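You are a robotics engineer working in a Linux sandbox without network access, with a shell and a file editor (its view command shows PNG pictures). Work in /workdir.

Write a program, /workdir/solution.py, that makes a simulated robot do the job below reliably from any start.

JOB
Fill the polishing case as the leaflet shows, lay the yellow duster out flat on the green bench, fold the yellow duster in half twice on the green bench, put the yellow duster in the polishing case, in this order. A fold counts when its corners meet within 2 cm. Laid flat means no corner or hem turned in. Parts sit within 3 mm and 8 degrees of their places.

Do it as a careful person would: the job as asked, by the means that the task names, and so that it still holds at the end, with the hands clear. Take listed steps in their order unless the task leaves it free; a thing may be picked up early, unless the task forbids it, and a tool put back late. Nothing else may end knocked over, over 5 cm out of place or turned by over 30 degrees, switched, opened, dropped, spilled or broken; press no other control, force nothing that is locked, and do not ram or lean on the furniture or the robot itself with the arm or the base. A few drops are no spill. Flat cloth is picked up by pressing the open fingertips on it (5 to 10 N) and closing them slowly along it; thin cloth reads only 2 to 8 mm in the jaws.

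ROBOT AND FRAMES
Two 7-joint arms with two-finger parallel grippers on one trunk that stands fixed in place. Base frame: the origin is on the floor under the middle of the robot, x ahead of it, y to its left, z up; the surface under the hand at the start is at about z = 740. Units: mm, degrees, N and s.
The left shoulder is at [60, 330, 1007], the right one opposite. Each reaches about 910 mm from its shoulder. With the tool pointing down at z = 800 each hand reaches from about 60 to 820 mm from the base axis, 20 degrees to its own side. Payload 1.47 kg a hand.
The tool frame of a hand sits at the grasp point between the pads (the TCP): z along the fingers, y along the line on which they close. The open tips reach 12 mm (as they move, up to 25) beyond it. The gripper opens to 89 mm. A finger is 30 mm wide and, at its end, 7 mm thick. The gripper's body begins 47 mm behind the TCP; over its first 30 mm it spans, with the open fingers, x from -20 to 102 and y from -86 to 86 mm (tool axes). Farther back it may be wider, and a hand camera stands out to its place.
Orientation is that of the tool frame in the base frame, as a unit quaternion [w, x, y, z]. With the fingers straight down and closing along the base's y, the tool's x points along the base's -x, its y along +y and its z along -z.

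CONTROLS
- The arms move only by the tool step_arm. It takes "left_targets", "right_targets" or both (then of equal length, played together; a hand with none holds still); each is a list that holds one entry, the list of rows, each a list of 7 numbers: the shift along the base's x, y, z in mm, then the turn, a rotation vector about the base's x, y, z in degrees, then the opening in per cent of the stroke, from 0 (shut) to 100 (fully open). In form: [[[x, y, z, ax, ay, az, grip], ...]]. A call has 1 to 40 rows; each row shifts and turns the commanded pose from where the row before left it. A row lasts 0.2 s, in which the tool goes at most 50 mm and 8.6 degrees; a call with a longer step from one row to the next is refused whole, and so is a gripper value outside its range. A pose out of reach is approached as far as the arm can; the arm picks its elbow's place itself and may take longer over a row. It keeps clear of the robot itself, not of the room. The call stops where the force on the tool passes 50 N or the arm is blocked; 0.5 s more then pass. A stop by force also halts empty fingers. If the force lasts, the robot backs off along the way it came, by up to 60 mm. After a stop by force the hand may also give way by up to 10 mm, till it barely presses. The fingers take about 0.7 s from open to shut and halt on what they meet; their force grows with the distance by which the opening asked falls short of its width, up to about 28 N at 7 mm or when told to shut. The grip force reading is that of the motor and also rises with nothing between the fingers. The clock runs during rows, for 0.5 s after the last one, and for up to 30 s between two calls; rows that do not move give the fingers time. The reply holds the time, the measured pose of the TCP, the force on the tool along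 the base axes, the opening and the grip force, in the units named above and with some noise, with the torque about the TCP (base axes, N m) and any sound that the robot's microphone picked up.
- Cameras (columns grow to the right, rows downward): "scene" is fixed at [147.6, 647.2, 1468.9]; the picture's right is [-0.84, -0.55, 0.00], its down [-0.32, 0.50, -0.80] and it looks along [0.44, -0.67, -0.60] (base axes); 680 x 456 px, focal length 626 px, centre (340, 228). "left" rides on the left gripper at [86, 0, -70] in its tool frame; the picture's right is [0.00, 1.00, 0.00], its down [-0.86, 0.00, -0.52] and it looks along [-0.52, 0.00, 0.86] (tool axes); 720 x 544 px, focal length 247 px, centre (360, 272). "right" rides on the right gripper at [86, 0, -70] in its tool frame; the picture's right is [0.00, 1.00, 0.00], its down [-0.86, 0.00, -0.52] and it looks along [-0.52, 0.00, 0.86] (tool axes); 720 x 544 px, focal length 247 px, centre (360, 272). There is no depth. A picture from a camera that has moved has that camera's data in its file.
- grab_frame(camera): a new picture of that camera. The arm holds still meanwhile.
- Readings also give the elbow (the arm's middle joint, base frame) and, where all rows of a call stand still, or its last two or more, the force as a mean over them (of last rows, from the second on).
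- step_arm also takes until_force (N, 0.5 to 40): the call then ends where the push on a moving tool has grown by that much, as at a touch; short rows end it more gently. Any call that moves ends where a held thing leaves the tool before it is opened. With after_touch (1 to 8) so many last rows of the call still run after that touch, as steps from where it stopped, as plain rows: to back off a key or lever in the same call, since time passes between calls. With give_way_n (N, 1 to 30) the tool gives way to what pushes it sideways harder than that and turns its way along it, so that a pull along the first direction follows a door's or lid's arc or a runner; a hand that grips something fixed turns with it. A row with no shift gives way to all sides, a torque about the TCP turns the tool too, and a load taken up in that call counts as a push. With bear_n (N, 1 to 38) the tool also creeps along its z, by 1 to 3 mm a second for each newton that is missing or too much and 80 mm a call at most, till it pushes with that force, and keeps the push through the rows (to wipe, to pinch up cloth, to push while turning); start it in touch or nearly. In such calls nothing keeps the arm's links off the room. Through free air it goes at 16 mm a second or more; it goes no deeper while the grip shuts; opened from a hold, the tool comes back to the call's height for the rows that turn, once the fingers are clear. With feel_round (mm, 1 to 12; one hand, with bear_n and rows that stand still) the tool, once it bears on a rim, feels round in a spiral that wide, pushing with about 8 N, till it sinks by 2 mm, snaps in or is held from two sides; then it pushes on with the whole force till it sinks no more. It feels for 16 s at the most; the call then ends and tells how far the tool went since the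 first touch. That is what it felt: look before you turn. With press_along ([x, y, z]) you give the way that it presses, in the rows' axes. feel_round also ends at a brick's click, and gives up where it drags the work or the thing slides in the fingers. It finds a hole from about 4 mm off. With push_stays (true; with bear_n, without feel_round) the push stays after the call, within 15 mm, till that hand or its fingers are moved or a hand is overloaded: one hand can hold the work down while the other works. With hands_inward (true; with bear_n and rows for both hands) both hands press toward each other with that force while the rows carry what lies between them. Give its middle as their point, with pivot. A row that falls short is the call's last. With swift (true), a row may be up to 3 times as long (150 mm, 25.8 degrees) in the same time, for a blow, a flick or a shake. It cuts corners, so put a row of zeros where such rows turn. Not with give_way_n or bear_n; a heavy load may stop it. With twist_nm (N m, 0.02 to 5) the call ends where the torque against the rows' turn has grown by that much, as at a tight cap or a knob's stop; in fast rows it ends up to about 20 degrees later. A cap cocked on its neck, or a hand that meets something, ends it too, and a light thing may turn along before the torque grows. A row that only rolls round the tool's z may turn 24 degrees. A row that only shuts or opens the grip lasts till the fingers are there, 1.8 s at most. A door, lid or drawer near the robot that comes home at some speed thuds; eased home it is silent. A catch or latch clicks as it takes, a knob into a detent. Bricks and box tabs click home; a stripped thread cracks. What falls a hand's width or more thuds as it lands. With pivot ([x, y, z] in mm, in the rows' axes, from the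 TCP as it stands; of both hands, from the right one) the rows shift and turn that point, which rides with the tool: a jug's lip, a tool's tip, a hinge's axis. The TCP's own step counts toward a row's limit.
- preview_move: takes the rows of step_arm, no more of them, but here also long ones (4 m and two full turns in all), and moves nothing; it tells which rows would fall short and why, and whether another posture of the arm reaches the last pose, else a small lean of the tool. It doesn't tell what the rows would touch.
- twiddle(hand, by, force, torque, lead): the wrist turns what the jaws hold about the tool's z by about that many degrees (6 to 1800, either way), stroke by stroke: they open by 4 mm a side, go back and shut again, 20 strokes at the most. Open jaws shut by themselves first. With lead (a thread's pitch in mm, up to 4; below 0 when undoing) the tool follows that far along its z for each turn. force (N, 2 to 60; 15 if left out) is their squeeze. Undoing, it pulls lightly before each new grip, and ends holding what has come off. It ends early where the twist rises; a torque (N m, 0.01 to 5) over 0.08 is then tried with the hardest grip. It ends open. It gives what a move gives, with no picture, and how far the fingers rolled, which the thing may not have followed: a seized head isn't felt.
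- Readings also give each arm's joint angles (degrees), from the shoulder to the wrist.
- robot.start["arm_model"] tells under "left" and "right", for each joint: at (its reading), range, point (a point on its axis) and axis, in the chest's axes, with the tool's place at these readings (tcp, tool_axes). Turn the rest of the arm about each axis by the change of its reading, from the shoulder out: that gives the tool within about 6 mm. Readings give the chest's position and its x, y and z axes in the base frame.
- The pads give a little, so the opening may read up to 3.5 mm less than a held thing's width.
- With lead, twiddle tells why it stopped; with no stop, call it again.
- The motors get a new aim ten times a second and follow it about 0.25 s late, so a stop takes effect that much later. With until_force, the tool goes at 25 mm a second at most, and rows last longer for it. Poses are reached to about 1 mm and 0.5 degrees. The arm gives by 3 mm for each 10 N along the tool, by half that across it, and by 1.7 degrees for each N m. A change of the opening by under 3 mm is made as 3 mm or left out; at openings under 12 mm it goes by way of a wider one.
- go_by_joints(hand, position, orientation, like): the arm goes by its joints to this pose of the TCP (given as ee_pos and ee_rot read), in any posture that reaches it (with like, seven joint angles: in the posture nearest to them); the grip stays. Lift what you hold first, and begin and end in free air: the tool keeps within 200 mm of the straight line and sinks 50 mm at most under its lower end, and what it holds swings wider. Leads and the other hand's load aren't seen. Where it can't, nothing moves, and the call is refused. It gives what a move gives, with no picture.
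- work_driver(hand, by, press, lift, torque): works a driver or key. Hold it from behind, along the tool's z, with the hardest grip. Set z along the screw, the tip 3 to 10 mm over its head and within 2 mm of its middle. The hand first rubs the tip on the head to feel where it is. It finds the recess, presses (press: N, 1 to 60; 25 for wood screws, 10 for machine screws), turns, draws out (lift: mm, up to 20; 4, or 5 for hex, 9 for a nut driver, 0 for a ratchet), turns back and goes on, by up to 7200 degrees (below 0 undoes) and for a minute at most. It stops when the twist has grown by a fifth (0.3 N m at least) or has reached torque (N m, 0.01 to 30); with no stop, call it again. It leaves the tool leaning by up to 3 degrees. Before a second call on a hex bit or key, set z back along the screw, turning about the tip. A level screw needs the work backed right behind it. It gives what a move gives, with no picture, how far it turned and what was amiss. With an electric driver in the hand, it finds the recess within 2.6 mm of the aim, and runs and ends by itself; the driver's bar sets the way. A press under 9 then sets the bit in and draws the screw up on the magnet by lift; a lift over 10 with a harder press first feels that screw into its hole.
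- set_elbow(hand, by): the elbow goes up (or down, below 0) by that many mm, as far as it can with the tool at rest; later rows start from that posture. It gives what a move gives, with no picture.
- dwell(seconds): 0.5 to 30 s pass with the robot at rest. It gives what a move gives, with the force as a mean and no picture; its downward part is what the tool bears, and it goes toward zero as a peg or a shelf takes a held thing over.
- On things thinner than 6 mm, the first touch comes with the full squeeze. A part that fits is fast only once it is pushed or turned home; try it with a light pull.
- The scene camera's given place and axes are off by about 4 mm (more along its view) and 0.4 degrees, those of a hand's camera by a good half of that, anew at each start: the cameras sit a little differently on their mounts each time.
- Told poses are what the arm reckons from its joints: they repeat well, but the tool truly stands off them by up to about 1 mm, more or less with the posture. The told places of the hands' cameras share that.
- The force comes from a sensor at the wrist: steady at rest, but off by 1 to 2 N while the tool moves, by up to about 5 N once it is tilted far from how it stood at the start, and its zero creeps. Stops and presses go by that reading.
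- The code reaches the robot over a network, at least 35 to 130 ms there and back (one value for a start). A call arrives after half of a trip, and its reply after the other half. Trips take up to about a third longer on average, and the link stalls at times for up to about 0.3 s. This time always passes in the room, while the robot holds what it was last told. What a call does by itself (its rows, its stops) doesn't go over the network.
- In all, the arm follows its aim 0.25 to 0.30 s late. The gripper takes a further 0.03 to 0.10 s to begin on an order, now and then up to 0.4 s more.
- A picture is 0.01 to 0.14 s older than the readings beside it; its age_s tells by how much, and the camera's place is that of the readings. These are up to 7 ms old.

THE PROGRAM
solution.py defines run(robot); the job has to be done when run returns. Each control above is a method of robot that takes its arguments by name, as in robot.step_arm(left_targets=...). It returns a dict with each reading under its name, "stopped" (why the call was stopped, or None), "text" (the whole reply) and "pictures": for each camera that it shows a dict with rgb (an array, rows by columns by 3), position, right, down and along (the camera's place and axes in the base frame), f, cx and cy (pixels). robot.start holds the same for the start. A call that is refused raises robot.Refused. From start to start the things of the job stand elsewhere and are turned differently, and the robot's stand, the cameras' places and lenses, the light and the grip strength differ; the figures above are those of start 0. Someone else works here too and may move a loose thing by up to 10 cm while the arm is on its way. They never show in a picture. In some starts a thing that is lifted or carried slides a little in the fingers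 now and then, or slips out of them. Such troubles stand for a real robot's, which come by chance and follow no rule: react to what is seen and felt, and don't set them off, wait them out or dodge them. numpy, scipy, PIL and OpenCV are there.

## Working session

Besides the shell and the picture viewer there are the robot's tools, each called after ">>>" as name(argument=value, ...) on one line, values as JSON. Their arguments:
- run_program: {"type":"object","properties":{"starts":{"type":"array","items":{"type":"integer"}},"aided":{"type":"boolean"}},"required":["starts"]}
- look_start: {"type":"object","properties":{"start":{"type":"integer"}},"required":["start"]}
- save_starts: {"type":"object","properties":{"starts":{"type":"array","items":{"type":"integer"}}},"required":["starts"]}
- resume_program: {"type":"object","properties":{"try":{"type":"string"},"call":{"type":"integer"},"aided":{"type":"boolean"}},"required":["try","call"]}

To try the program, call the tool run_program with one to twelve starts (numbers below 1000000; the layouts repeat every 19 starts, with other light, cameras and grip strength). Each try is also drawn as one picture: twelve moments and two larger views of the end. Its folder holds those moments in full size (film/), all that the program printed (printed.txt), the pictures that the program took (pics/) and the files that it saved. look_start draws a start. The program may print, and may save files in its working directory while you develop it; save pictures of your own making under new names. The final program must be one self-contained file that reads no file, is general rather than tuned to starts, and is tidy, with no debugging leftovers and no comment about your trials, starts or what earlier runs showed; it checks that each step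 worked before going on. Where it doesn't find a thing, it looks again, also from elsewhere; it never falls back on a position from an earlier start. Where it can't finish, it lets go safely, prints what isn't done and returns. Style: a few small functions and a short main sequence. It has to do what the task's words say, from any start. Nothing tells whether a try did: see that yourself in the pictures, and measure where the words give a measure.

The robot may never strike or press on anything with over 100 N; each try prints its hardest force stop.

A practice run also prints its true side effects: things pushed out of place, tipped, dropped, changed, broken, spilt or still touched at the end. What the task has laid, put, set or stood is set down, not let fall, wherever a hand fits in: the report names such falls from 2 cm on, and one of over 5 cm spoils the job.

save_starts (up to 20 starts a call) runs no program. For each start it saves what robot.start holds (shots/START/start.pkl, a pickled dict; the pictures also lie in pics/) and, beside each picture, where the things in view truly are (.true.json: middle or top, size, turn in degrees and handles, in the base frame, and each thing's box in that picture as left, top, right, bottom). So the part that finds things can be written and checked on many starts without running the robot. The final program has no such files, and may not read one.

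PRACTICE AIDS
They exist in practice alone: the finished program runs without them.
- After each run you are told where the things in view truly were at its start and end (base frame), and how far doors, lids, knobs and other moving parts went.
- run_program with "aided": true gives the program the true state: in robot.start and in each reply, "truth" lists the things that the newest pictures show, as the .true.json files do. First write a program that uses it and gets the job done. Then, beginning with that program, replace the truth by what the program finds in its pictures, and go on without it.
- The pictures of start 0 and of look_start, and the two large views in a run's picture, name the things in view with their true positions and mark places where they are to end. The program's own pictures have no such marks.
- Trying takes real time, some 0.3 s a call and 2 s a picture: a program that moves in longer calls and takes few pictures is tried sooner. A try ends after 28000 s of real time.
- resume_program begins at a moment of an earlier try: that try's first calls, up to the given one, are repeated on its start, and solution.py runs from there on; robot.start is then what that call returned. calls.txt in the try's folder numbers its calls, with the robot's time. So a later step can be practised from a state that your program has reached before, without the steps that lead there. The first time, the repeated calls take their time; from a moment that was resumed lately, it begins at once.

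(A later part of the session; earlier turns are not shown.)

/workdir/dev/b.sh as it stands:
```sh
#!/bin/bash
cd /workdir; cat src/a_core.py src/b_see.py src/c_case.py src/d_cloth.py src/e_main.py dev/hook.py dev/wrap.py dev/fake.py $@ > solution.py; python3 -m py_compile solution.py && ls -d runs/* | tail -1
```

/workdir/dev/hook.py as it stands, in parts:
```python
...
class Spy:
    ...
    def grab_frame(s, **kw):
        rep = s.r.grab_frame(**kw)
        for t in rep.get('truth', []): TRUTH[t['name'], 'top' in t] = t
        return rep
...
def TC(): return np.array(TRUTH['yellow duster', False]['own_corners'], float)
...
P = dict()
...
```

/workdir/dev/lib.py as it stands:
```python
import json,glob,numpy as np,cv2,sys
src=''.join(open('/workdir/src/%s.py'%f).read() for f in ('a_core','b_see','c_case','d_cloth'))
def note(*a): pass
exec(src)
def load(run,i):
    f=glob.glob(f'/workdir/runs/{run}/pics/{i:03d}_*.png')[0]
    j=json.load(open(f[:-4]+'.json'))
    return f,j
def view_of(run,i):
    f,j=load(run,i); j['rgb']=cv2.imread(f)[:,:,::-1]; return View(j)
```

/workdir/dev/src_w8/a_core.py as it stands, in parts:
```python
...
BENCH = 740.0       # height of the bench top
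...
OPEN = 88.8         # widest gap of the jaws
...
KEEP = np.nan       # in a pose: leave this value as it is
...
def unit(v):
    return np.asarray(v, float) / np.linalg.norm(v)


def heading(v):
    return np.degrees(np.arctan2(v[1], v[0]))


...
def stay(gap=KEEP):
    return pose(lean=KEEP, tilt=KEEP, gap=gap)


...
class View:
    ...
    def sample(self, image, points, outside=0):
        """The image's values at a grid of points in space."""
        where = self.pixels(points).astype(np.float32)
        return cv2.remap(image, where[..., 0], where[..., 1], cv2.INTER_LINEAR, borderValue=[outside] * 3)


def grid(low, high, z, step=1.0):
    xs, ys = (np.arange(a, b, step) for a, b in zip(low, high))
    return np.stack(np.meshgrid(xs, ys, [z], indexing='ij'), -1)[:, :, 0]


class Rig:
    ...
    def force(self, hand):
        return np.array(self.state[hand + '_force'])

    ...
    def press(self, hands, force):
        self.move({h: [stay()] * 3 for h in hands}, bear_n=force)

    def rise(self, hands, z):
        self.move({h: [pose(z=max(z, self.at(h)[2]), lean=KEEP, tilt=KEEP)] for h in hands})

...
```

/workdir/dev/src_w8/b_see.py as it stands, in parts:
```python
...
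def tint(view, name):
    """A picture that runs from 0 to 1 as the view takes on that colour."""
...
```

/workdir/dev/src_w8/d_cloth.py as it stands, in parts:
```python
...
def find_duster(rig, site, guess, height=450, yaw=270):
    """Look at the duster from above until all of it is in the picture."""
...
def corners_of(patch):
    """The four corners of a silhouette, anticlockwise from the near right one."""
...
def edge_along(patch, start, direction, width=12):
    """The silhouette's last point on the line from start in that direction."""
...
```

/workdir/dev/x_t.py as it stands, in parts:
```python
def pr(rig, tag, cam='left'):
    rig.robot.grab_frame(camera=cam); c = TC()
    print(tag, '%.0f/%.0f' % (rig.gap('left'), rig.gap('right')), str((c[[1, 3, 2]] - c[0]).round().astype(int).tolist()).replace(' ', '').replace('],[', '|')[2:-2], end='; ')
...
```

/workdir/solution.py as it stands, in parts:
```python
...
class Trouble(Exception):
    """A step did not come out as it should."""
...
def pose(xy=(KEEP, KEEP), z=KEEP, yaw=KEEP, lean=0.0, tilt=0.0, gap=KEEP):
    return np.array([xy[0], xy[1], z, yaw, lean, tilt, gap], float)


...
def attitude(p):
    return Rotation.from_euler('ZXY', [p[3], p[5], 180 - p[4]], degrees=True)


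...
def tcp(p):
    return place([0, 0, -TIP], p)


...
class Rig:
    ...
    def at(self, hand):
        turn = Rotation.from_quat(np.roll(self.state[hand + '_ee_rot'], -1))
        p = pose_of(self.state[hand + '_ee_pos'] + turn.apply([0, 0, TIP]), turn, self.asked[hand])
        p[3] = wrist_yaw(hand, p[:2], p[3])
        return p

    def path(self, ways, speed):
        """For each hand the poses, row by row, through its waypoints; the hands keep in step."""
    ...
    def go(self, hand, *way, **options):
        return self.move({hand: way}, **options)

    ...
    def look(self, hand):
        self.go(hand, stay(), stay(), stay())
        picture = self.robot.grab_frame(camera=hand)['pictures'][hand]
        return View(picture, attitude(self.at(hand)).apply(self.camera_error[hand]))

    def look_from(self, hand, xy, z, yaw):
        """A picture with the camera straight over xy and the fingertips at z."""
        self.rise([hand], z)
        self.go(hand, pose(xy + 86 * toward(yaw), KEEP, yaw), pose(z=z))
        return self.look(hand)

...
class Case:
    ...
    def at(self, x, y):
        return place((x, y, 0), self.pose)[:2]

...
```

View /workdir/dev/a.png

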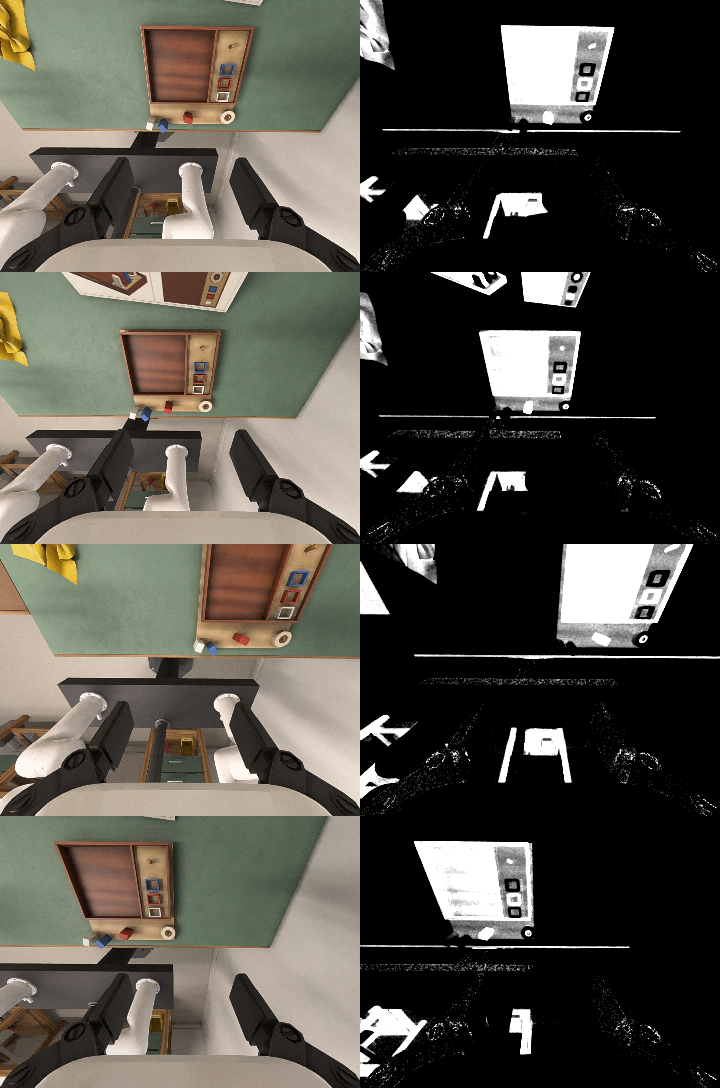

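```bash
cd /workdir && cat dev/fake.py dev/x_t.py dev/rp.py; ls shots | wc -l; tail -25 runs/154_start61/joints.txt | cut -c1-170
```

```text
class FakeCase(Case):
    def __init__(s, x, y): s.pose = pose((x, y), RIM, 180); s.front = x - 229
class FakeSite:
    def __init__(s, case):
        s.front, s.free_from = case.front, case.pose[1] + 165
        x = np.clip(case.front + 40, 285, 375)
        s.corner = np.array([x, max(s.free_from + 30, -60)]); s.strip = np.array([max(x + 160, 475), max(s.free_from + 65, -25) + 75])
LAY = {0:(534,-265),2:(534,-265),8:(534,-265),10:(534,-265),1:(584,-365),3:(484,-215),6:(484,-215),14:(484,-215),17:(484,-215),4:(584,-215),5:(484,-165),18:(484,-165),7:(584,-315),9:(584,-265),13:(584,-265),11:(534,-315),15:(534,-315),12:(534,-165),16:(434,-265)}
def pr(rig, tag, cam='left'):
    rig.robot.grab_frame(camera=cam); c = TC()
    print(tag, '%.0f/%.0f' % (rig.gap('left'), rig.gap('right')), str((c[[1, 3, 2]] - c[0]).round().astype(int).tolist()).replace(' ', '').replace('],[', '|')[2:-2], end='; ')
def run(robot):
    rig = Rig(Spy(robot)); AIDED[0] = 'truth' in robot.start
    case = FakeCase(*LAY[START % 19]); site = FakeSite(case)
    try:
        park(rig, 'right')
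        measure_flat(rig, site, find_duster(rig, site, site.strip - (70, 0), 300))
        transfer(rig, site, case)
        check_in_case(rig, case)
    except Trouble as e: report(rig, e)
# rectified duster pictures: rp.py run:idx,... (idx counts back from the last picture)
exec(open('/workdir/dev/lib.py').read())
ims=[]
for a in sys.argv[1].split(','):
    run,k=a.split(':'); run=run.replace('_','_start')
    fs=[f for f in sorted(glob.glob(f'/workdir/runs/{run}/pics/*.png')) if '/000_' not in f]
    i=int(fs[int(k)].split('/')[-1][:3]); v=view_of(run,i)
    p,_=duster_patch(v,v.origin[:2]-400,v.origin[:2]+400); c=(p.min(0)+p.max(0))/2; R=float(sys.argv[2]) if len(sys.argv)>2 else 105
    g=grid(c-R,c+R,742,2*R/400)[:400,:400]
    im=np.ascontiguousarray(v.sample(v.rgb,g)[::-1,::-1,::-1]).astype(np.uint8); cv2.putText(im,f'{run} {i}',(5,14),0,0.5,(0,0,255),1); ims.append(im)
cols=min(len(ims),3)
while len(ims)%cols: ims.append(ims[0]*0)
cv2.imwrite('/workdir/dev/a.png',np.vstack([np.hstack(ims[i:i+cols]) for i in range(0,len(ims),cols)]))
19
409 look_from [396 111 884] g0.0 [148 17 -118 140 26 48 107] | [414 -101 924] g0.0 [22 -6 11 131 2 55 117] 
411 look_from [396 111 884] g0.0 [148 17 -118 140 26 48 107] | [547 -223 904] g0.0 [12 9 1 117 0 54 102] 
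414 look [396 111 884] g0.0 [148 17 -118 140 26 48 107] | [547 -223 904] g0.0 [12 9 1 117 0 54 102] 
416 look_down [466 74 971] g89.0 [138 -6 -104 114 -6 64 127] | [547 -223 904] g0.0 [12 9 1 117 0 54 102] 
417 look [465 73 970] g89.0 [138 -6 -104 114 -6 64 127] | [547 -223 904] g0.0 [12 9 1 117 0 54 102] 
424 take_packet [503 116 766] g62.1 [24 23 2 123 -1 35 119] | [505 -76 964] g0.0 [29 8 1 107 0 64 116] 
426 take_packet [504 115 762] g64.0 [23 24 2 122 0 35 119] | [505 -76 964] g0.0 [29 8 1 107 0 64 116] 
428 take_packet [491 116 766] g20.8 [24 22 2 126 0 33 120] | [505 -76 964] g0.0 [29 8 1 107 0 64 116] 
429 take_packet [468 117 774] g4.5 [25 18 2 130 0 33 121] | [505 -76 964] g0.0 [29 8 1 107 0 64 116] 
431 take_packet [471 125 784] g4.5 [-1 15 22 137 51 26 67] | [505 -76 964] g0.0 [29 8 1 107 0 64 116] 
434 take_packet [471 126 784] g4.5 [-1 15 22 137 51 26 67] | [498 54 761] g83.8 [38 38 4 99 -2 45 128] 
435 take_packet [471 126 783] g4.5 [-1 15 22 137 51 26 67] | [498 54 756] g84.5 [38 39 4 99 -2 44 128] 
436 take_packet [462 126 788] g4.5 [-1 13 22 139 52 26 67] | [499 54 755] g84.8 [38 39 4 99 -2 44 128] 
442 take_packet [462 126 788] g4.5 [-1 13 22 139 52 26 67] | [463 52 766] g2.6 [35 38 7 97 4 55 125] 
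443 take_packet [462 126 788] g29.4 [-1 13 22 139 52 26 67] | [463 52 766] g2.6 [35 38 7 97 4 55 125] 
446 take_packet [461 315 924] g88.3 [-12 -10 14 135 3 55 90] | [463 52 766] g2.6 [35 38 7 97 4 55 125] 
450 carry [462 314 924] g88.3 [-12 -10 14 135 3 55 90] | [407 48 903] g2.6 [42 12 5 113 -1 55 135] 
453 carry [462 314 924] g88.3 [-12 -10 14 135 3 55 90] | [447 -171 905] g2.6 [28 -5 -6 133 -1 52 113] 
457 carry [462 314 924] g88.3 [-12 -10 14 135 3 55 90] | [601 -169 791] g2.6 [22 31 -6 105 5 44 104] 
460 carry [462 314 924] g88.3 [-12 -10 14 135 3 55 90] | [635 -171 863] g29.4 [21 30 -7 93 4 57 103] 
462 look_from [462 314 924] g88.3 [-12 -10 14 135 3 55 90] | [635 -171 973] g29.4 [21 25 -8 83 3 73 103] 
463 look_from [462 314 924] g88.3 [-12 -10 14 135 3 55 90] | [586 -105 974] g29.4 [28 20 -6 91 2 70 112] 
464 look [462 314 924] g88.3 [-12 -10 14 135 3 55 90] | [586 -105 974] g29.4 [28 20 -6 91 2 70 112] 
466 park [462 314 924] g88.3 [-12 -10 14 135 3 55 90] | [586 -105 974] g29.4 [28 20 -6 91 2 70 112] 
468 park [462 314 924] g88.3 [-12 -10 14 135 3 55 90] | [419 -300 1024] g89.0 [19 -24 -12 130 -5 73 99] 
```

```bash
cd /workdir && cp solution.py dev/tidy_v1.py && cat > dev/tr_E0.py <<'E'
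def transfer(rig, site, case):
    end = np.array([case.front, case.pose[1] + 713])
    rig.look_from('left', end + (70, -10), 900, 270)
    rig.look_from('left', end + (70, 120), 900, 270)
    # previews
    for z in (800, 740):
      for yaw in (0, -20):
        goal = pose(end + (65, 15), z, yaw, 0, -82, 60)
        p = rig.path({'left': [pose(end + (65, 60), 860, 300, 0, -40), goal]}, 200)['left']
        rows = [[*(tcp(b) - tcp(a)), *(attitude(b) * attitude(a).inv()).as_rotvec(degrees=True), 60] for a, b in zip(p, p[1:])]
        print(rig.robot.preview_move(left_targets=[np.array(rows).tolist()])['text'][:400])
    rig.go('left', pose(end + (65, 60), 860, 300, 0, -40), pose(end + (65, 40), 860, 360, 0, -82))
    print(rig.at('left').round(), rig.state['left_joint angles'], rig.state['left_elbow'])
    rig.look('left'); rig.robot.grab_frame(camera='scene')
    raise Trouble('end')
E
dev/b.sh dev/tr_E0.py dev/x_t.py; python3 - <<'E'
import pickle
s=pickle.load(open('/workdir/shots/0/start.pkl','rb'))
for j in s['arm_model']['left']['joints'] if 'joints' in s['arm_model']['left'] else [s['arm_model']['left']]: print(j)
E
```

```text
runs/157_start204
{'at': [32.89, -10.09, 6.17, 106.48, 1.09, 83.5, -141.2], 'range': [[-175.0, 175.0], [-116.0, 118.0], [-175.0, 175.0], [-3.0, 181.0], [-175.0, 175.0], [-95.0, 178.0], [-175.0, 175.0]], 'point': [[60.0, 330.0, 0.0], [60.0, 330.0, 0.0], [16.9, 357.9, 288.5], [57.0, 325.2, 297.6], [327.9, 105.2, 336.2], [327.9, 105.2, 336.2], [387.2, 57.4, 239.3]], 'axis': [[0.0, 0.0, -1.0], [0.543, 0.8397, 0.0], [0.1471, -0.0951, -0.9845], [0.6287, 0.7774, 0.0188], [-0.774, 0.6232, 0.1122], [0.6272, 0.7789, -0.0001], [-0.0007, 0.0008, 1.0]], 'slides': [False, False, False, False, False, False, False], 'tcp': [387.3, 57.3, 89.5], 'tool_axes':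 [[-1.0, 0.0008, -0.0007], [0.0008, 1.0, -0.0008], [0.0007, -0.0008, -1.0]]}
```

>>> resume_program(try="154_start61", call=242, aided=true)

```text
start 61: the program ran to its end; ended at 446 s after 27 calls; force stops 0; side effects: none; picture: runs/158_start61/film.png
truly, at the start (base frame, mm): white compound bar middle [398.0, -209.0, 783.0], turned -22.0 degrees; red compound bar middle [407.0, -101.0, 783.0], turned 65.0 degrees; blue compound bar middle [426.0, -266.0, 783.0], turned -4.0 degrees; hard buffing wheel middle [404.0, -334.0, 762.0], turned -163.0 degrees; yellow duster middle [707.0, 368.0, 753.0], its own corners [[590.0, 298.0, 741.0], [807.0, 291.0, 741.0], [812.0, 448.0, 741.0], [611.0, 457.0, 741.0]], 39% lying open; green bench top [745.0, -142.0, 740.0], turned -90.0 degrees; polishing case top [584.0, -168.0, 758.0], turned -90.0 degrees; polishing board middle [542.0, -215.0, 746.0], turned -90.0 degrees; polishing case middle [584.0, -215.0, 779.0], turned -90.0 degrees
truly, at the end (base frame, mm): white compound bar middle [507.0, -311.0, 805.0], turned -91.0 degrees; red compound bar middle [548.0, -311.0, 805.0], turned 90.0 degrees; blue compound bar middle [587.0, -311.0, 805.0], turned -90.0 degrees; hard buffing wheel middle [645.0, -311.0, 784.0], turned -162.0 degrees; yellow duster middle [455.0, 63.0, 744.0], its own corners [[377.0, 128.0, 741.0], [386.0, 123.0, 741.0], [376.0, 126.0, 752.0], [373.0, 127.0, 746.0]], 28% lying open; green bench top [745.0, -142.0, 740.0], turned -90.0 degrees; polishing case top [584.0, -166.0, 758.0], turned -90.0 degrees; polishing case middle [584.0, -214.0, 779.0], turned -90.0 degrees; polishing board middle [542.0, -215.0, 746.0], turned -90.0 degrees; brown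 carton back bottom flap middle [609.0, 875.0, 751.0], turned to 0.0 degrees (shut 90.0, open 0.0); brown carton back wall middle [695.0, 875.0, 751.0], turned to 178.0 degrees (shut 90.0, open 0.0)
truly, parts that move: brown carton back bottom flap turns from 90 (shut) to 0 (open) degrees: 0 at the start, 0 to 0 on the way, 0 at the end; brown carton back wall turns from 90 (shut) to 0 (open) degrees: 178 at the start, 178 to 178 on the way, 178 at the end
every row is in reach
every row is in reach
every row is in reach
every row is in reach
[420. 538. 860. 358.   2. -82.  89.] [83.8, -75.7, -117.8, 84.3, 3.0, 103.8, 151.4] [75.0, 623.0, 1055.9]
TROUBLE end
TROUBLE end [[420, 538, 860, 359, 1, -82, 89], [420, -300, 1000, 90, 0, 0, 89]] []
```

```bash
cd /workdir && cat > dev/lp.py <<'E'
# last N pictures of a run: lp.py run N cols scale [crop]
import cv2,glob,numpy as np,sys
d=sys.argv[1].replace('_','_start'); fs=[f for f in sorted(glob.glob(f'runs/{d}/pics/*.png')) if '/000_' not in f]
sel=eval(sys.argv[2]); fs=fs[-sel:] if isinstance(sel,int) else [fs[i] for i in sel]
cols=int(sys.argv[3]); sc=float(sys.argv[4]); crop=eval(sys.argv[5]) if len(sys.argv)>5 else (0,456,20,700)
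ims=[]
for f in fs:
    im=cv2.imread(f); im=cv2.copyMakeBorder(im,0,544-im.shape[0],0,720-im.shape[1],0)
    im=np.ascontiguousarray(im[crop[0]:crop[1],crop[2]:crop[3]]); im=cv2.resize(im,None,fx=sc,fy=sc,interpolation=cv2.INTER_AREA if sc<1 else cv2.INTER_CUBIC)
    cv2.putText(im,f.split('/')[-1][:5],(5,14),0,0.5,(0,0,255),1); ims.append(im)
while len(ims)%cols: ims.append(ims[0]*0)
cv2.imwrite('dev/a.png',np.vstack([np.hstack(ims[i:i+cols]) for i in range(0,len(ims),cols)]))
E
python3 dev/lp.py 158_61 4 2 0.9
```

```text
(no output)
```

View /workdir/dev/a.png

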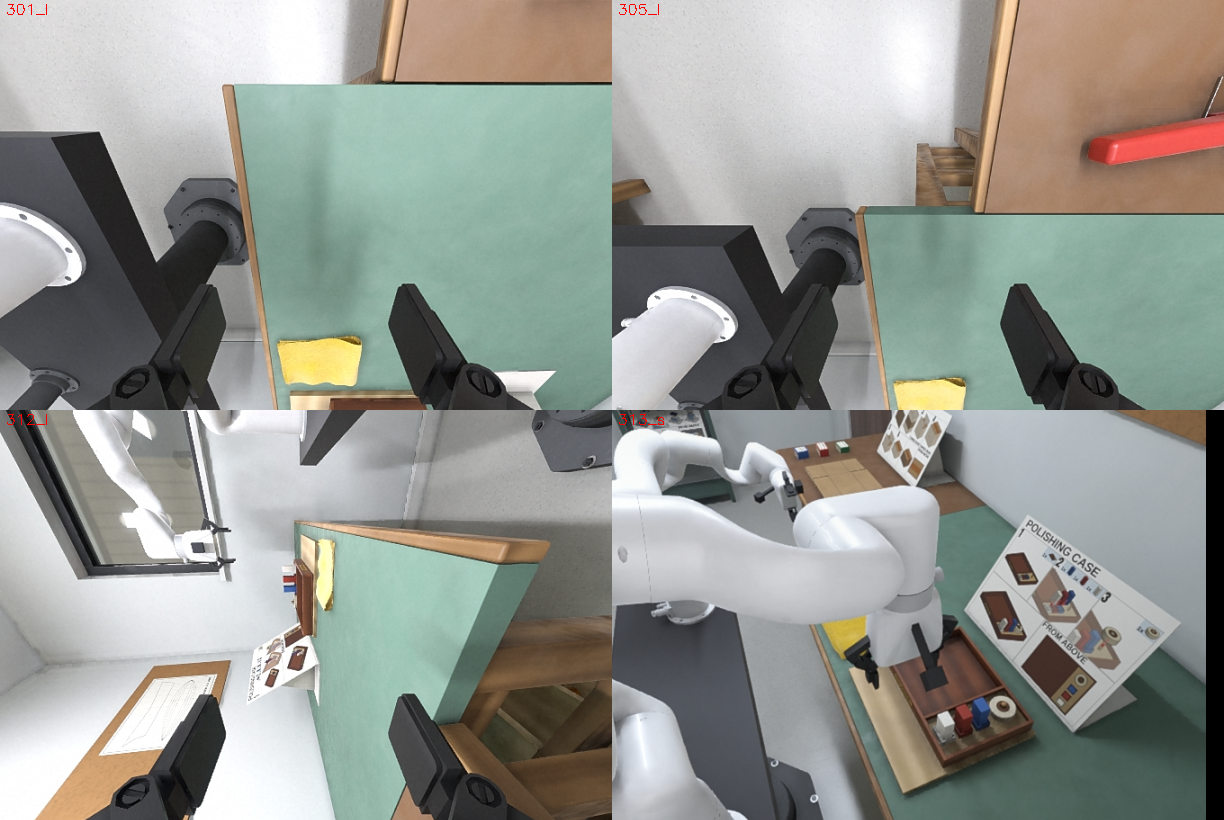

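```bash
cd /workdir && cat > dev/e21.py <<'E'
exec(open('/workdir/dev/lib.py').read())
ims=[]
for i in (301,305):
    v=view_of('158_start61',i)
    g=grid((325,400),(575,650),740,0.5)
    im=np.ascontiguousarray(v.sample(v.rgb,g)[::-1,::-1,::-1]).astype(np.uint8)
    gr=v.sample(tint(v,'green'),g); br=v.sample(tint(v,'brown'),g)
    for x in (380,420,460,520):
        row=gr[int((x-325)*2)]; print(i,x,'green ends y',400+np.nonzero(row>0.5)[0].max()/2)
    col=br[:,int((560-400)*2)]; print('brown from x',325+np.nonzero(col>0.5)[0].min()/2)
    col=gr[:,int((450-400)*2)]; print('green from x',325+np.nonzero(col>0.5)[0].min()/2, 'brown from', 325+np.nonzero(br[:,100]>0.5)[0].min()/2)
    ims.append(im)
cv2.imwrite('dev/a.png',np.hstack(ims))
E
python3 dev/e21.py
```

```text
301 380 green ends y 506.5
301 420 green ends y 506.5
301 460 green ends y 507.0
301 520 green ends y 508.0
brown from x 491.5
green from x 358.0 brown from 348.0
305 380 green ends y 517.5
305 420 green ends y 518.0
305 460 green ends y 517.0
305 520 green ends y 507.0
brown from x 425.0
green from x 358.5 brown from 347.0
```

```bash
cd /workdir && cat > dev/tr_E0.py <<'E'
def transfer(rig, site, case):
    end = np.array([case.front, case.pose[1] + 723])
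    patch = find_duster(rig, site, site.strip - (70, 0), 300)
    pr(rig, 'start'); print(TC().round().tolist())
    corners = corners_of(patch)
    out = unit(corners[2] + corners[3] - corners[0] - corners[1])
    mid = edge_along(patch, corners.mean(0), out, 40)
    print(corners.round().tolist(), mid, heading(out))
    a = mid - out * 60
    b = end + (74, 35 - 60)
    rig.go('left', pose(a, 800, heading(-out), gap=70), pose(a, BENCH + 4))
    rig.press(['left'], 5)
    rig.go('left', pose(b, yaw=270), speed=20, bear_n=5)
    rig.rise(['left'], 860)
    rig.look('left')
    pr(rig, 'slid'); print(TC().round().tolist())
    rig.go('left', pose(end + (65, 90), 860, 300, 0, -40, OPEN), pose(end + (65, 70), 744, 360, 0, -82))
    rig.look('left')
    raise Trouble('end')
E
dev/b.sh dev/tr_E0.py dev/x_t.py
```

```text
runs/158_start61
```

>>> resume_program(try="154_start61", call=242, aided=true)

```text
start 61: the program ran to its end; ended at 451 s after 25 calls; force stops 0; side effects: none; picture: runs/159_start61/film.png
truly, at the start (base frame, mm): white compound bar middle [398.0, -209.0, 783.0], turned -22.0 degrees; red compound bar middle [407.0, -101.0, 783.0], turned 65.0 degrees; blue compound bar middle [426.0, -266.0, 783.0], turned -4.0 degrees; hard buffing wheel middle [404.0, -334.0, 762.0], turned -163.0 degrees; yellow duster middle [707.0, 368.0, 753.0], its own corners [[590.0, 298.0, 741.0], [807.0, 291.0, 741.0], [812.0, 448.0, 741.0], [611.0, 457.0, 741.0]], 39% lying open; green bench top [745.0, -142.0, 740.0], turned -90.0 degrees; polishing case top [584.0, -168.0, 758.0], turned -90.0 degrees; polishing board middle [542.0, -215.0, 746.0], turned -90.0 degrees; polishing case middle [584.0, -215.0, 779.0], turned -90.0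 degrees
truly, at the end (base frame, mm): white compound bar middle [507.0, -311.0, 805.0], turned -91.0 degrees; red compound bar middle [548.0, -311.0, 805.0], turned 90.0 degrees; blue compound bar middle [587.0, -311.0, 805.0], turned -90.0 degrees; hard buffing wheel middle [645.0, -311.0, 784.0], turned -162.0 degrees; yellow duster middle [431.0, 467.0, 743.0], its own corners [[358.0, 536.0, 732.0], [367.0, 530.0, 730.0], [356.0, 536.0, 736.0], [354.0, 535.0, 732.0]], 29% lying open; green bench top [745.0, -142.0, 740.0], turned -90.0 degrees; polishing case top [584.0, -166.0, 758.0], turned -90.0 degrees; polishing case middle [584.0, -214.0, 779.0], turned -90.0 degrees; polishing board middle [542.0, -215.0, 746.0], turned -90.0 degrees; brown carton back bottom flap middle [609.0, 875.0, 751.0], turned to 0.0 degrees (shut 90.0, open 0.0); brown carton back wall middle [695.0, 875.0, 751.0], turned to 178.0 degrees (shut 90.0, open 0.0)
truly, parts that move: brown carton back bottom flap turns from 90 (shut) to 0 (open) degrees: 0 at the start, 0 to 0 on the way, 0 at the end; brown carton back wall turns from 90 (shut) to 0 (open) degrees: 178 at the start, 178 to 178 on the way, 178 at the end
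start 89/89 9,-5,0|-4,-1,5|-1,-2,11; [[377.0, 128.0, 741.0], [386.0, 123.0, 741.0], [376.0, 126.0, 752.0], [373.0, 127.0, 746.0]]
[[385.0, -17.0], [534.0, -11.0], [524.0, 142.0], [372.0, 124.0]] [447.76461795 136.00879664] 94.47321217842482
slid 70/89 9,-6,-2|-4,-1,0|-2,0,4; [[358.0, 536.0, 732.0], [367.0, 530.0, 730.0], [356.0, 536.0, 736.0], [354.0, 535.0, 732.0]]
TROUBLE end
TROUBLE end [[420, 578, 745, 360, 0, -82, 89], [420, -300, 1000, 90, 0, 0, 89]] []
```

```bash
cd /workdir && python3 dev/lp.py 159_61 "[-3,-1]" 2 1.0 "(0,400,60,660)"
```

```text
(no output)
```

View /workdir/dev/a.png

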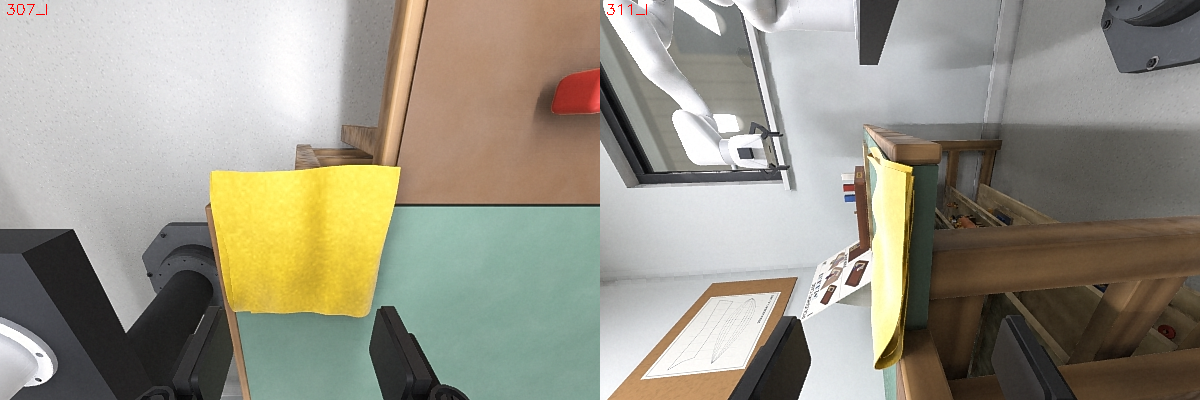

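```bash
cd /workdir && cat > dev/tr_E0.py <<'E'
P.update(flip=1, tilt=42, z=14)
def transfer(rig, site, case):
    end = np.array([case.front, case.pose[1] + 723])
    patch = find_duster(rig, site, site.strip - (70, 0), 300)
    pr(rig, 'start')
    corners = corners_of(patch)
    out = unit(corners[2] + corners[3] - corners[0] - corners[1])
    mid = edge_along(patch, corners.mean(0), out, 40)
    a = mid - out * 60
    b = end + (76, 35 - 60)
    rig.go('left', pose(a, 800, heading(-out), gap=70), pose(a, BENCH + 4))
    rig.press(['left'], 5)
    rig.go('left', pose(b, yaw=270), speed=20, bear_n=5)
    rig.rise(['left'], 860)
    pr(rig, 'slid')
    grip = end + (66, 5)
    rig.go('left', pose(grip + (0, 80), 830, 330, 0, -55, 60), pose(grip + (0, 50), 744, 360, 0, -82), pose(grip, 738, 360, 0, -82), speed=30)
    rig.go('left', *[pose(tilt=-82, gap=g) for g in (45, 30, 15, 0, 0)])
    pr(rig, 'shut')
    T = P['tilt']
    rig.go('left', pose(grip, 770, tilt=-70), pose(grip - (0, 30), 840, tilt=-50), pose(grip - (0, 80), 910, tilt=-T), speed=15)
    pr(rig, 'hung')
    f = P['flip']
    def at(u, z, gap=KEEP): return pose(case.at(10 * f, -48 - u), 758 + z, 180 if f > 0 else 0, 0, T * f, gap)
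    rig.go('left', pose((grip + case.at(0, -48)) / 2, 940, 270 if f > 0 else 190, 0, 0), at(-35, 175), speed=30)
    pr(rig, 'over'); print(rig.state['left_joint angles'])
    rig.go('left', at(-45, 150), at(-35, 120), at(-10, 90), at(20, 52), at(40, 28), at(50, P['z']), speed=12)
    pr(rig, 'laid')
    rig.go('left', at(46, P['z'] + 5, 16), at(46, P['z'] + 5), at(84, P['z'] + 35), at(100, 110), speed=8)
    pr(rig, 'let')
    rig.go('left', pose(case.at(-100, -300), 950, 270))
E
dev/b.sh dev/tr_E0.py dev/x_t.py
```

```text
runs/159_start61
```

>>> resume_program(try="154_start61", call=242, aided=true)

```text
start 61: the program ran to its end; ended at 479 s after 36 calls; force stops 0; side effects: none; picture: runs/160_start61/film.png
truly, at the start (base frame, mm): white compound bar middle [398.0, -209.0, 783.0], turned -22.0 degrees; red compound bar middle [407.0, -101.0, 783.0], turned 65.0 degrees; blue compound bar middle [426.0, -266.0, 783.0], turned -4.0 degrees; hard buffing wheel middle [404.0, -334.0, 762.0], turned -163.0 degrees; yellow duster middle [707.0, 368.0, 753.0], its own corners [[590.0, 298.0, 741.0], [807.0, 291.0, 741.0], [812.0, 448.0, 741.0], [611.0, 457.0, 741.0]], 39% lying open; green bench top [745.0, -142.0, 740.0], turned -90.0 degrees; polishing case top [584.0, -168.0, 758.0], turned -90.0 degrees; polishing board middle [542.0, -215.0, 746.0], turned -90.0 degrees; polishing case middle [584.0, -215.0, 779.0], turned -90.0 degrees
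truly, at the end (base frame, mm): white compound bar middle [507.0, -311.0, 805.0], turned -91.0 degrees; red compound bar middle [548.0, -311.0, 805.0], turned 90.0 degrees; blue compound bar middle [587.0, -311.0, 805.0], turned -90.0 degrees; hard buffing wheel middle [645.0, -311.0, 784.0], turned -162.0 degrees; yellow duster middle [585.0, -156.0, 764.0], its own corners [[658.0, -89.0, 762.0], [645.0, -90.0, 762.0], [660.0, -86.0, 759.0], [663.0, -87.0, 760.0]], 30% lying open; green bench top [745.0, -142.0, 740.0], turned -90.0 degrees; polishing case top [584.0, -166.0, 758.0], turned -90.0 degrees; polishing case middle [584.0, -214.0, 779.0], turned -90.0 degrees; polishing board middle [542.0, -215.0, 746.0], turned -90.0 degrees; polishing leaflet middle [857.0, -187.0, 873.0], turned -88.0 degrees
truly, parts that move: brown carton back bottom flap turns from 90 (shut) to 0 (open) degrees: 0 at the start, 0 to 0 on the way, 0 at the end; brown carton back wall turns from 90 (shut) to 0 (open) degrees: 178 at the start, 178 to 178 on the way, 178 at the end
start 89/89 9,-5,0|-4,-1,5|-1,-2,11; slid 70/89 9,-6,-1|-4,-1,1|-2,-1,4; shut 3/89 9,-3,-1|-4,1,8|-1,-1,16; hung 3/89 22,0,-7|-4,-3,-2|-19,-25,20; over 3/89 -14,-2,1|-2,15,-13|-13,23,-14; [50.7, 41.9, -22.1, 73.6, 62.0, 55.1, 4.1]
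laid 3/89 -13,-2,1|3,7,-10|2,6,-11; let 16/89 -13,-1,0|5,2,-2|2,3,-3; case spread 18 B1,T2,B2-T1 [[-13,-1,0],[5,2,-2],[2,3,-3]]
```

```bash
cd /workdir && python3 dev/lp.py 160_61 6 3 0.8 "(0,400,110,610)"
```

```text
(no output)
```

View /workdir/dev/a.png

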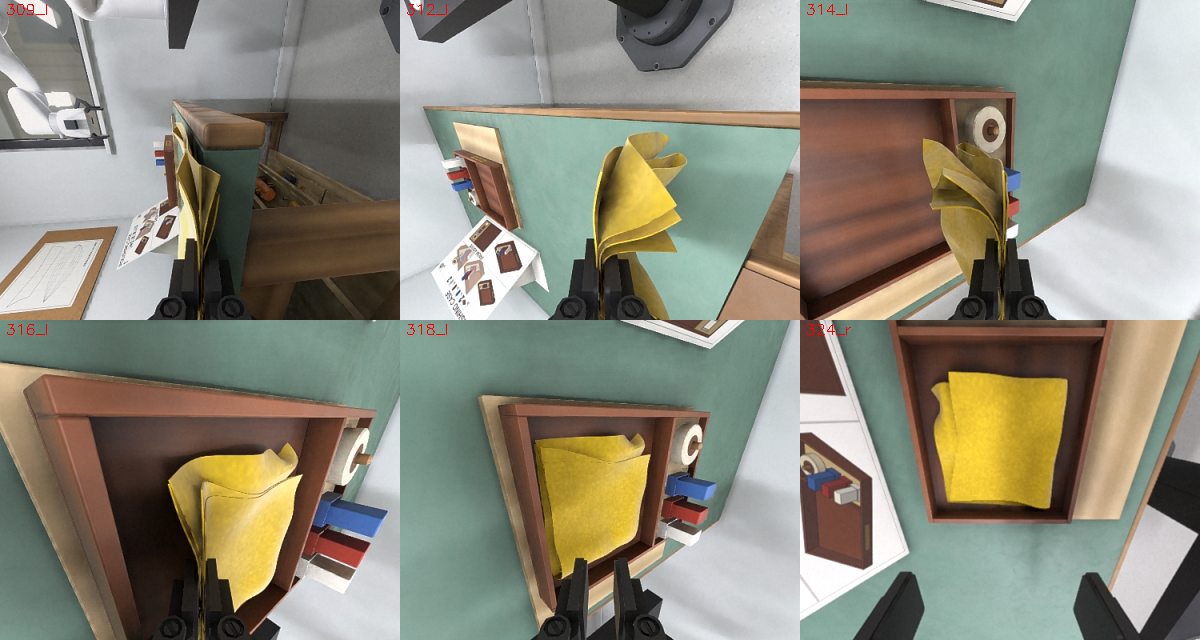

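```bash
cd /workdir && python3 - <<'E'
s=open('dev/tr_E0.py').read()
s=s.replace("flip=1","flip=-1").replace("rig.go('left', pose((grip + case.at(0, -48)) / 2, 940, 270 if f > 0 else 190, 0, 0), at(-35, 175), speed=30)",
"rig.go('left', pose((grip + case.at(0, -48)) / 2, 940, 270 if f > 0 else 190, 0, 0 if f > 0 else -10), at(-35, 175), speed=30)")
open('dev/tr_E0.py','w').write(s)
E
dev/b.sh dev/tr_E0.py dev/x_t.py
```

```text
runs/160_start61
```

>>> resume_program(try="154_start61", call=242, aided=true)

```text
start 61: the program ran to its end; ended at 488 s after 37 calls; force stops 0; side effects: none; picture: runs/161_start61/film.png
truly, at the start (base frame, mm): white compound bar middle [398.0, -209.0, 783.0], turned -22.0 degrees; red compound bar middle [407.0, -101.0, 783.0], turned 65.0 degrees; blue compound bar middle [426.0, -266.0, 783.0], turned -4.0 degrees; hard buffing wheel middle [404.0, -334.0, 762.0], turned -163.0 degrees; yellow duster middle [707.0, 368.0, 753.0], its own corners [[590.0, 298.0, 741.0], [807.0, 291.0, 741.0], [812.0, 448.0, 741.0], [611.0, 457.0, 741.0]], 39% lying open; green bench top [745.0, -142.0, 740.0], turned -90.0 degrees; polishing case top [584.0, -168.0, 758.0], turned -90.0 degrees; polishing board middle [542.0, -215.0, 746.0], turned -90.0 degrees; polishing case middle [584.0, -215.0, 779.0], turned -90.0 degrees
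truly, at the end (base frame, mm): white compound bar middle [507.0, -311.0, 805.0], turned -91.0 degrees; red compound bar middle [548.0, -311.0, 805.0], turned 90.0 degrees; blue compound bar middle [587.0, -311.0, 805.0], turned -90.0 degrees; hard buffing wheel middle [645.0, -311.0, 784.0], turned -162.0 degrees; yellow duster middle [584.0, -154.0, 765.0], its own corners [[510.0, -91.0, 759.0], [522.0, -96.0, 758.0], [507.0, -92.0, 761.0], [504.0, -92.0, 759.0]], 26% lying open; green bench top [745.0, -142.0, 740.0], turned -90.0 degrees; polishing case top [584.0, -166.0, 758.0], turned -90.0 degrees; polishing case middle [584.0, -214.0, 779.0], turned -90.0 degrees; polishing board middle [542.0, -215.0, 746.0], turned -90.0 degrees; polishing leaflet middle [857.0, -187.0, 873.0], turned -88.0 degrees
truly, parts that move: brown carton back bottom flap turns from 90 (shut) to 0 (open) degrees: 0 at the start, 0 to 0 on the way, 0 at the end; brown carton back wall turns from 90 (shut) to 0 (open) degrees: 178 at the start, 178 to 178 on the way, 178 at the end
start 89/89 9,-5,0|-4,-1,5|-1,-2,11; slid 70/89 9,-6,-1|-4,-1,1|-2,-1,4; shut 4/89 10,-4,-3|-3,1,5|-1,-1,14; hung 3/89 5,-5,-1|-9,-4,5|-15,-20,20; over 3/89 15,1,-4|-8,-4,0|-5,-9,7; [21.5, 38.0, 23.2, 81.9, 29.1, 39.1, -162.1]
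laid 3/89 16,0,-5|-6,-1,-1|-5,-7,6; let 16/89 12,-5,-1|-6,-1,0|-3,-1,2; case spread 18 B1,T2,B2-T1 [[12,-5,-1],[-6,-1,0],[-3,-1,2]]
```

```bash
cd /workdir && python3 dev/lp.py 161_61 6 3 0.8 "(0,400,110,610)"
```

```text
(no output)
```

View /workdir/dev/a.png

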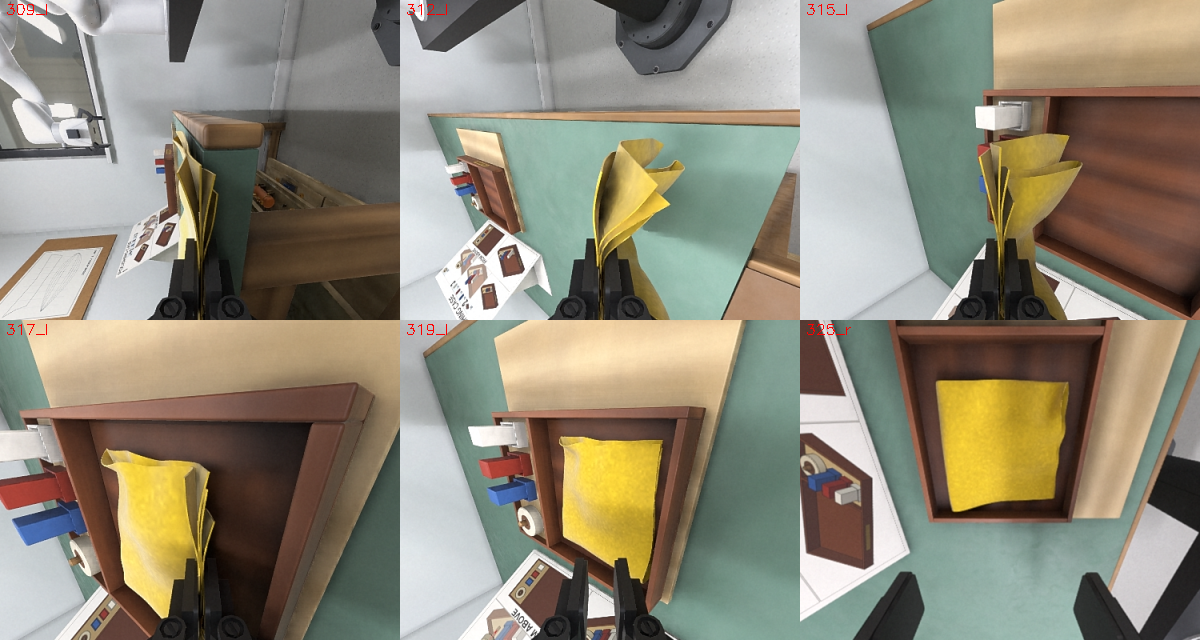

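```bash
cd /workdir && python3 - <<'E'
s=open('dev/tr_E0.py').read()
s=s.replace("z=14)","z=14, g=42)").replace("grip = end + (66, 5)","grip = end + (P['g'], 5)").replace("case.at(10 * f,","case.at((76 - P['g']) * f,")
s=s.replace("at(-35, 175)","at(-40, 185)").replace("at(-45, 150), at(-35, 120), at(-10, 90), at(20, 52)","at(-52, 155), at(-42, 122), at(-12, 88), at(20, 52)").replace("; print(rig.state['left_joint angles'])","")
open('dev/tr_E0.py','w').write(s)
E
dev/b.sh dev/tr_E0.py dev/x_t.py
```

```text
runs/161_start61
```

>>> resume_program(try="154_start61", call=242, aided=true)

```text
start 61: the program ran to its end; ended at 488 s after 37 calls; force stops 0; side effects: none; picture: runs/162_start61/film.png
truly, at the start (base frame, mm): white compound bar middle [398.0, -209.0, 783.0], turned -22.0 degrees; red compound bar middle [407.0, -101.0, 783.0], turned 65.0 degrees; blue compound bar middle [426.0, -266.0, 783.0], turned -4.0 degrees; hard buffing wheel middle [404.0, -334.0, 762.0], turned -163.0 degrees; yellow duster middle [707.0, 368.0, 753.0], its own corners [[590.0, 298.0, 741.0], [807.0, 291.0, 741.0], [812.0, 448.0, 741.0], [611.0, 457.0, 741.0]], 39% lying open; green bench top [745.0, -142.0, 740.0], turned -90.0 degrees; polishing case top [584.0, -168.0, 758.0], turned -90.0 degrees; polishing board middle [542.0, -215.0, 746.0], turned -90.0 degrees; polishing case middle [584.0, -215.0, 779.0], turned -90.0 degrees
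truly, at the end (base frame, mm): white compound bar middle [507.0, -311.0, 805.0], turned -91.0 degrees; red compound bar middle [548.0, -311.0, 805.0], turned 90.0 degrees; blue compound bar middle [587.0, -311.0, 805.0], turned -90.0 degrees; hard buffing wheel middle [645.0, -311.0, 784.0], turned -162.0 degrees; yellow duster middle [578.0, -156.0, 765.0], its own corners [[512.0, -85.0, 759.0], [528.0, -86.0, 759.0], [506.0, -91.0, 767.0], [504.0, -88.0, 759.0]], 26% lying open; green bench top [745.0, -142.0, 740.0], turned -90.0 degrees; polishing case top [584.0, -166.0, 758.0], turned -90.0 degrees; polishing case middle [584.0, -214.0, 779.0], turned -90.0 degrees; polishing board middle [542.0, -215.0, 746.0], turned -90.0 degrees; polishing leaflet middle [857.0, -187.0, 873.0], turned -88.0 degrees
truly, parts that move: brown carton back bottom flap turns from 90 (shut) to 0 (open) degrees: 0 at the start, 0 to 0 on the way, 0 at the end
start 89/89 9,-5,0|-4,-1,5|-1,-2,11; slid 70/89 8,-5,-1|-5,-1,0|-2,0,4; shut 3/89 9,-5,-1|-3,1,2|-1,-1,6; hung 3/89 9,-4,-5|-3,-2,1|-1,-6,3; over 3/89 13,-3,-4|-8,-4,2|-6,-8,6; laid 3/89 13,-2,-4|-8,0,0|-6,-7,5; let 16/89 16,-1,0|-8,-3,0|-6,-6,8; case spread 24 B1,T2,B2-T1 [[16,-1,0],[-8,-3,0],[-6,-6,8]]
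```

>>> resume_program(try="154_start73", call=257, aided=true)

```text
start 73: the program ran to its end; ended at 481 s after 37 calls; force stops 0; side effects: none; picture: runs/163_start73/film.png
truly, at the start (base frame, mm): white compound bar middle [254.0, -163.0, 783.0], turned -33.0 degrees; red compound bar middle [274.0, -208.0, 783.0], turned -90.0 degrees; blue compound bar middle [259.0, -423.0, 783.0], turned -118.0 degrees; hard buffing wheel middle [269.0, -290.0, 762.0], turned 18.0 degrees; yellow duster middle [614.0, 292.0, 753.0], its own corners [[521.0, 194.0, 741.0], [732.0, 246.0, 741.0], [694.0, 398.0, 741.0], [498.0, 352.0, 741.0]], 40% lying open; green bench top [595.0, -192.0, 740.0], turned -90.0 degrees; polishing case top [434.0, -217.0, 758.0], turned -90.0 degrees; polishing case middle [434.0, -265.0, 779.0], turned -90.0 degrees; polishing board middle [392.0, -265.0, 746.0], turned -90.0 degrees; polishing leaflet middle [685.0, -280.0, 873.0], turned -97.0 degrees
truly, at the end (base frame, mm): white compound bar middle [357.0, -361.0, 805.0], turned -90.0 degrees; red compound bar middle [398.0, -361.0, 805.0], turned -90.0 degrees; blue compound bar middle [438.0, -362.0, 805.0], turned -90.0 degrees; hard buffing wheel middle [495.0, -362.0, 784.0], turned 8.0 degrees; yellow duster middle [425.0, -211.0, 764.0], its own corners [[361.0, -134.0, 759.0], [379.0, -138.0, 759.0], [359.0, -140.0, 764.0], [355.0, -140.0, 759.0]], 25% lying open; green bench top [595.0, -192.0, 740.0], turned -90.0 degrees; polishing case top [434.0, -216.0, 758.0], turned -90.0 degrees; polishing case middle [434.0, -264.0, 779.0], turned -90.0 degrees; polishing board middle [392.0, -265.0, 746.0], turned -90.0 degrees; polishing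 leaflet middle [685.0, -280.0, 873.0], turned -97.0 degrees
start 89/89 10,-6,0|-4,-3,0|-1,-2,6; slid 70/89 10,-6,2|-3,-2,1|-1,0,8; shut 4/89 10,-8,-2|-4,-1,1|0,-2,5; hung 3/89 10,-4,-5|-4,-1,0|0,-5,4; over 3/89 19,-4,-5|-5,-2,-2|-1,-6,3; laid 3/89 19,-5,-6|-6,-3,-2|-2,-6,2; let 16/89 18,-4,0|-6,-6,0|-2,-6,5; case spread 24 B1,T2,B2-T1 [[18,-4,0],[-6,-6,0],[-2,-6,5]]
```

```bash
cd /workdir && python3 dev/lp.py 162_61 "[-5,-4,-3,-1]" 4 0.6 "(0,400,110,610)"; cp dev/a.png dev/b.png; python3 dev/lp.py 163_73 "[-5,-4,-3,-1]" 4 0.6 "(0,400,110,610)"; python3 -c "
import cv2,numpy as np
cv2.imwrite('dev/a.png',np.vstack([cv2.imread('dev/b.png'),cv2.imread('dev/a.png')]))"
```

```text
(no output)
```

View /workdir/dev/a.png

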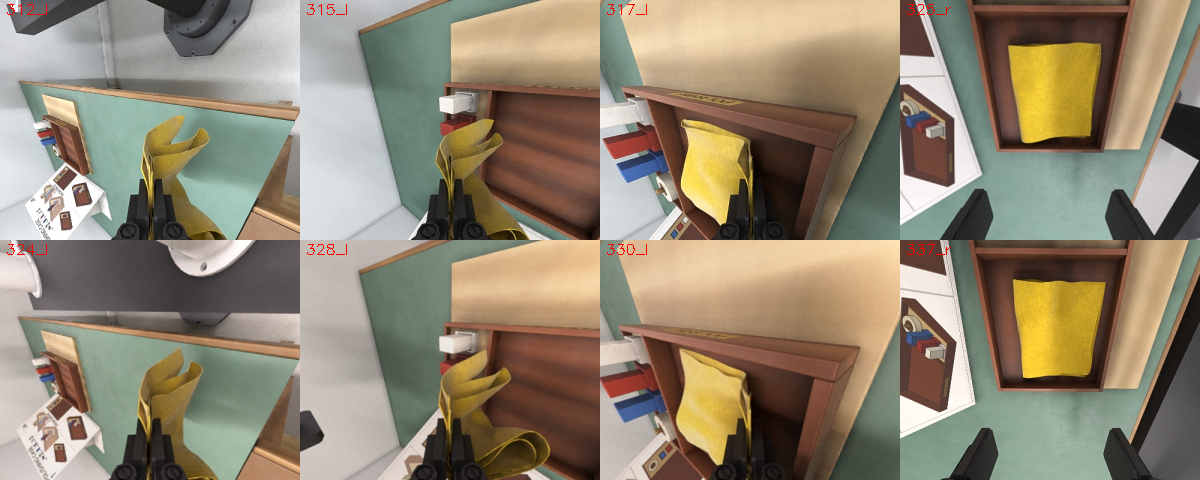

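```bash
cd /workdir && cat > dev/tr_E0.py <<'E'
P.update(tilt=42, z=16, g=55, lean=-22)
def transfer(rig, site, case):
    end = np.array([case.front, case.pose[1] + 723])
    patch = find_duster(rig, site, site.strip - (70, 0), 300)
    pr(rig, 'start')
    corners = corners_of(patch)
    out = unit(corners[2] + corners[3] - corners[0] - corners[1])
    mid = edge_along(patch, corners.mean(0), out, 40)
    a = mid - out * 62
    b = end + (76, 38 - 62)
    rig.go('left', pose(a, 800, heading(-out), gap=70), pose(a, BENCH + 4))
    rig.press(['left'], 5)
    rig.go('left', pose(b, yaw=270), speed=20, bear_n=5)
    rig.rise(['left'], 860)
    pr(rig, 'slid')
    grip = end + (P['g'], 10)
    T, L = P['tilt'], P['lean']
    def H(xy, z, tilt, gap=KEEP): return pose(xy, z, 180, L, tilt, gap)
    rig.go('left', H(grip + (-35, 80), 830, 55, 60), H(grip + (-20, 50), 744, 82), H(grip, 738, 82), speed=30)
    print(rig.state['left_joint angles'], rig.force('left').round())
    rig.go('left', *[stay(g) for g in (45, 30, 15, 0, 0)])
    pr(rig, 'shut')
    rig.go('left', H(grip, 770, 70), H(grip - (0, 30), 840, 50), H(grip - (0, 80), 920, T), speed=15)
    pr(rig, 'hung')
    def at(u, z, gap=KEEP): return H(case.at(P['g'] - 76, -48 - u), 758 + z, T, gap)
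    rig.go('left', at(-40, 185), speed=30)
    pr(rig, 'over')
    rig.go('left', at(-52, 155), at(-42, 122), at(-12, 88), at(20, 52), at(40, 28), at(50, P['z']), speed=12)
    pr(rig, 'laid'); print(rig.state['left_joint angles'], rig.force('left').round())
    rig.go('left', at(46, P['z'] + 5, 16), at(46, P['z'] + 5), at(84, P['z'] + 35), at(100, 110), speed=8)
    pr(rig, 'let')
    rig.go('left', pose(case.at(-100, -300), 950, 270))
E
dev/b.sh dev/tr_E0.py dev/x_t.py
```

```text
runs/163_start73
```

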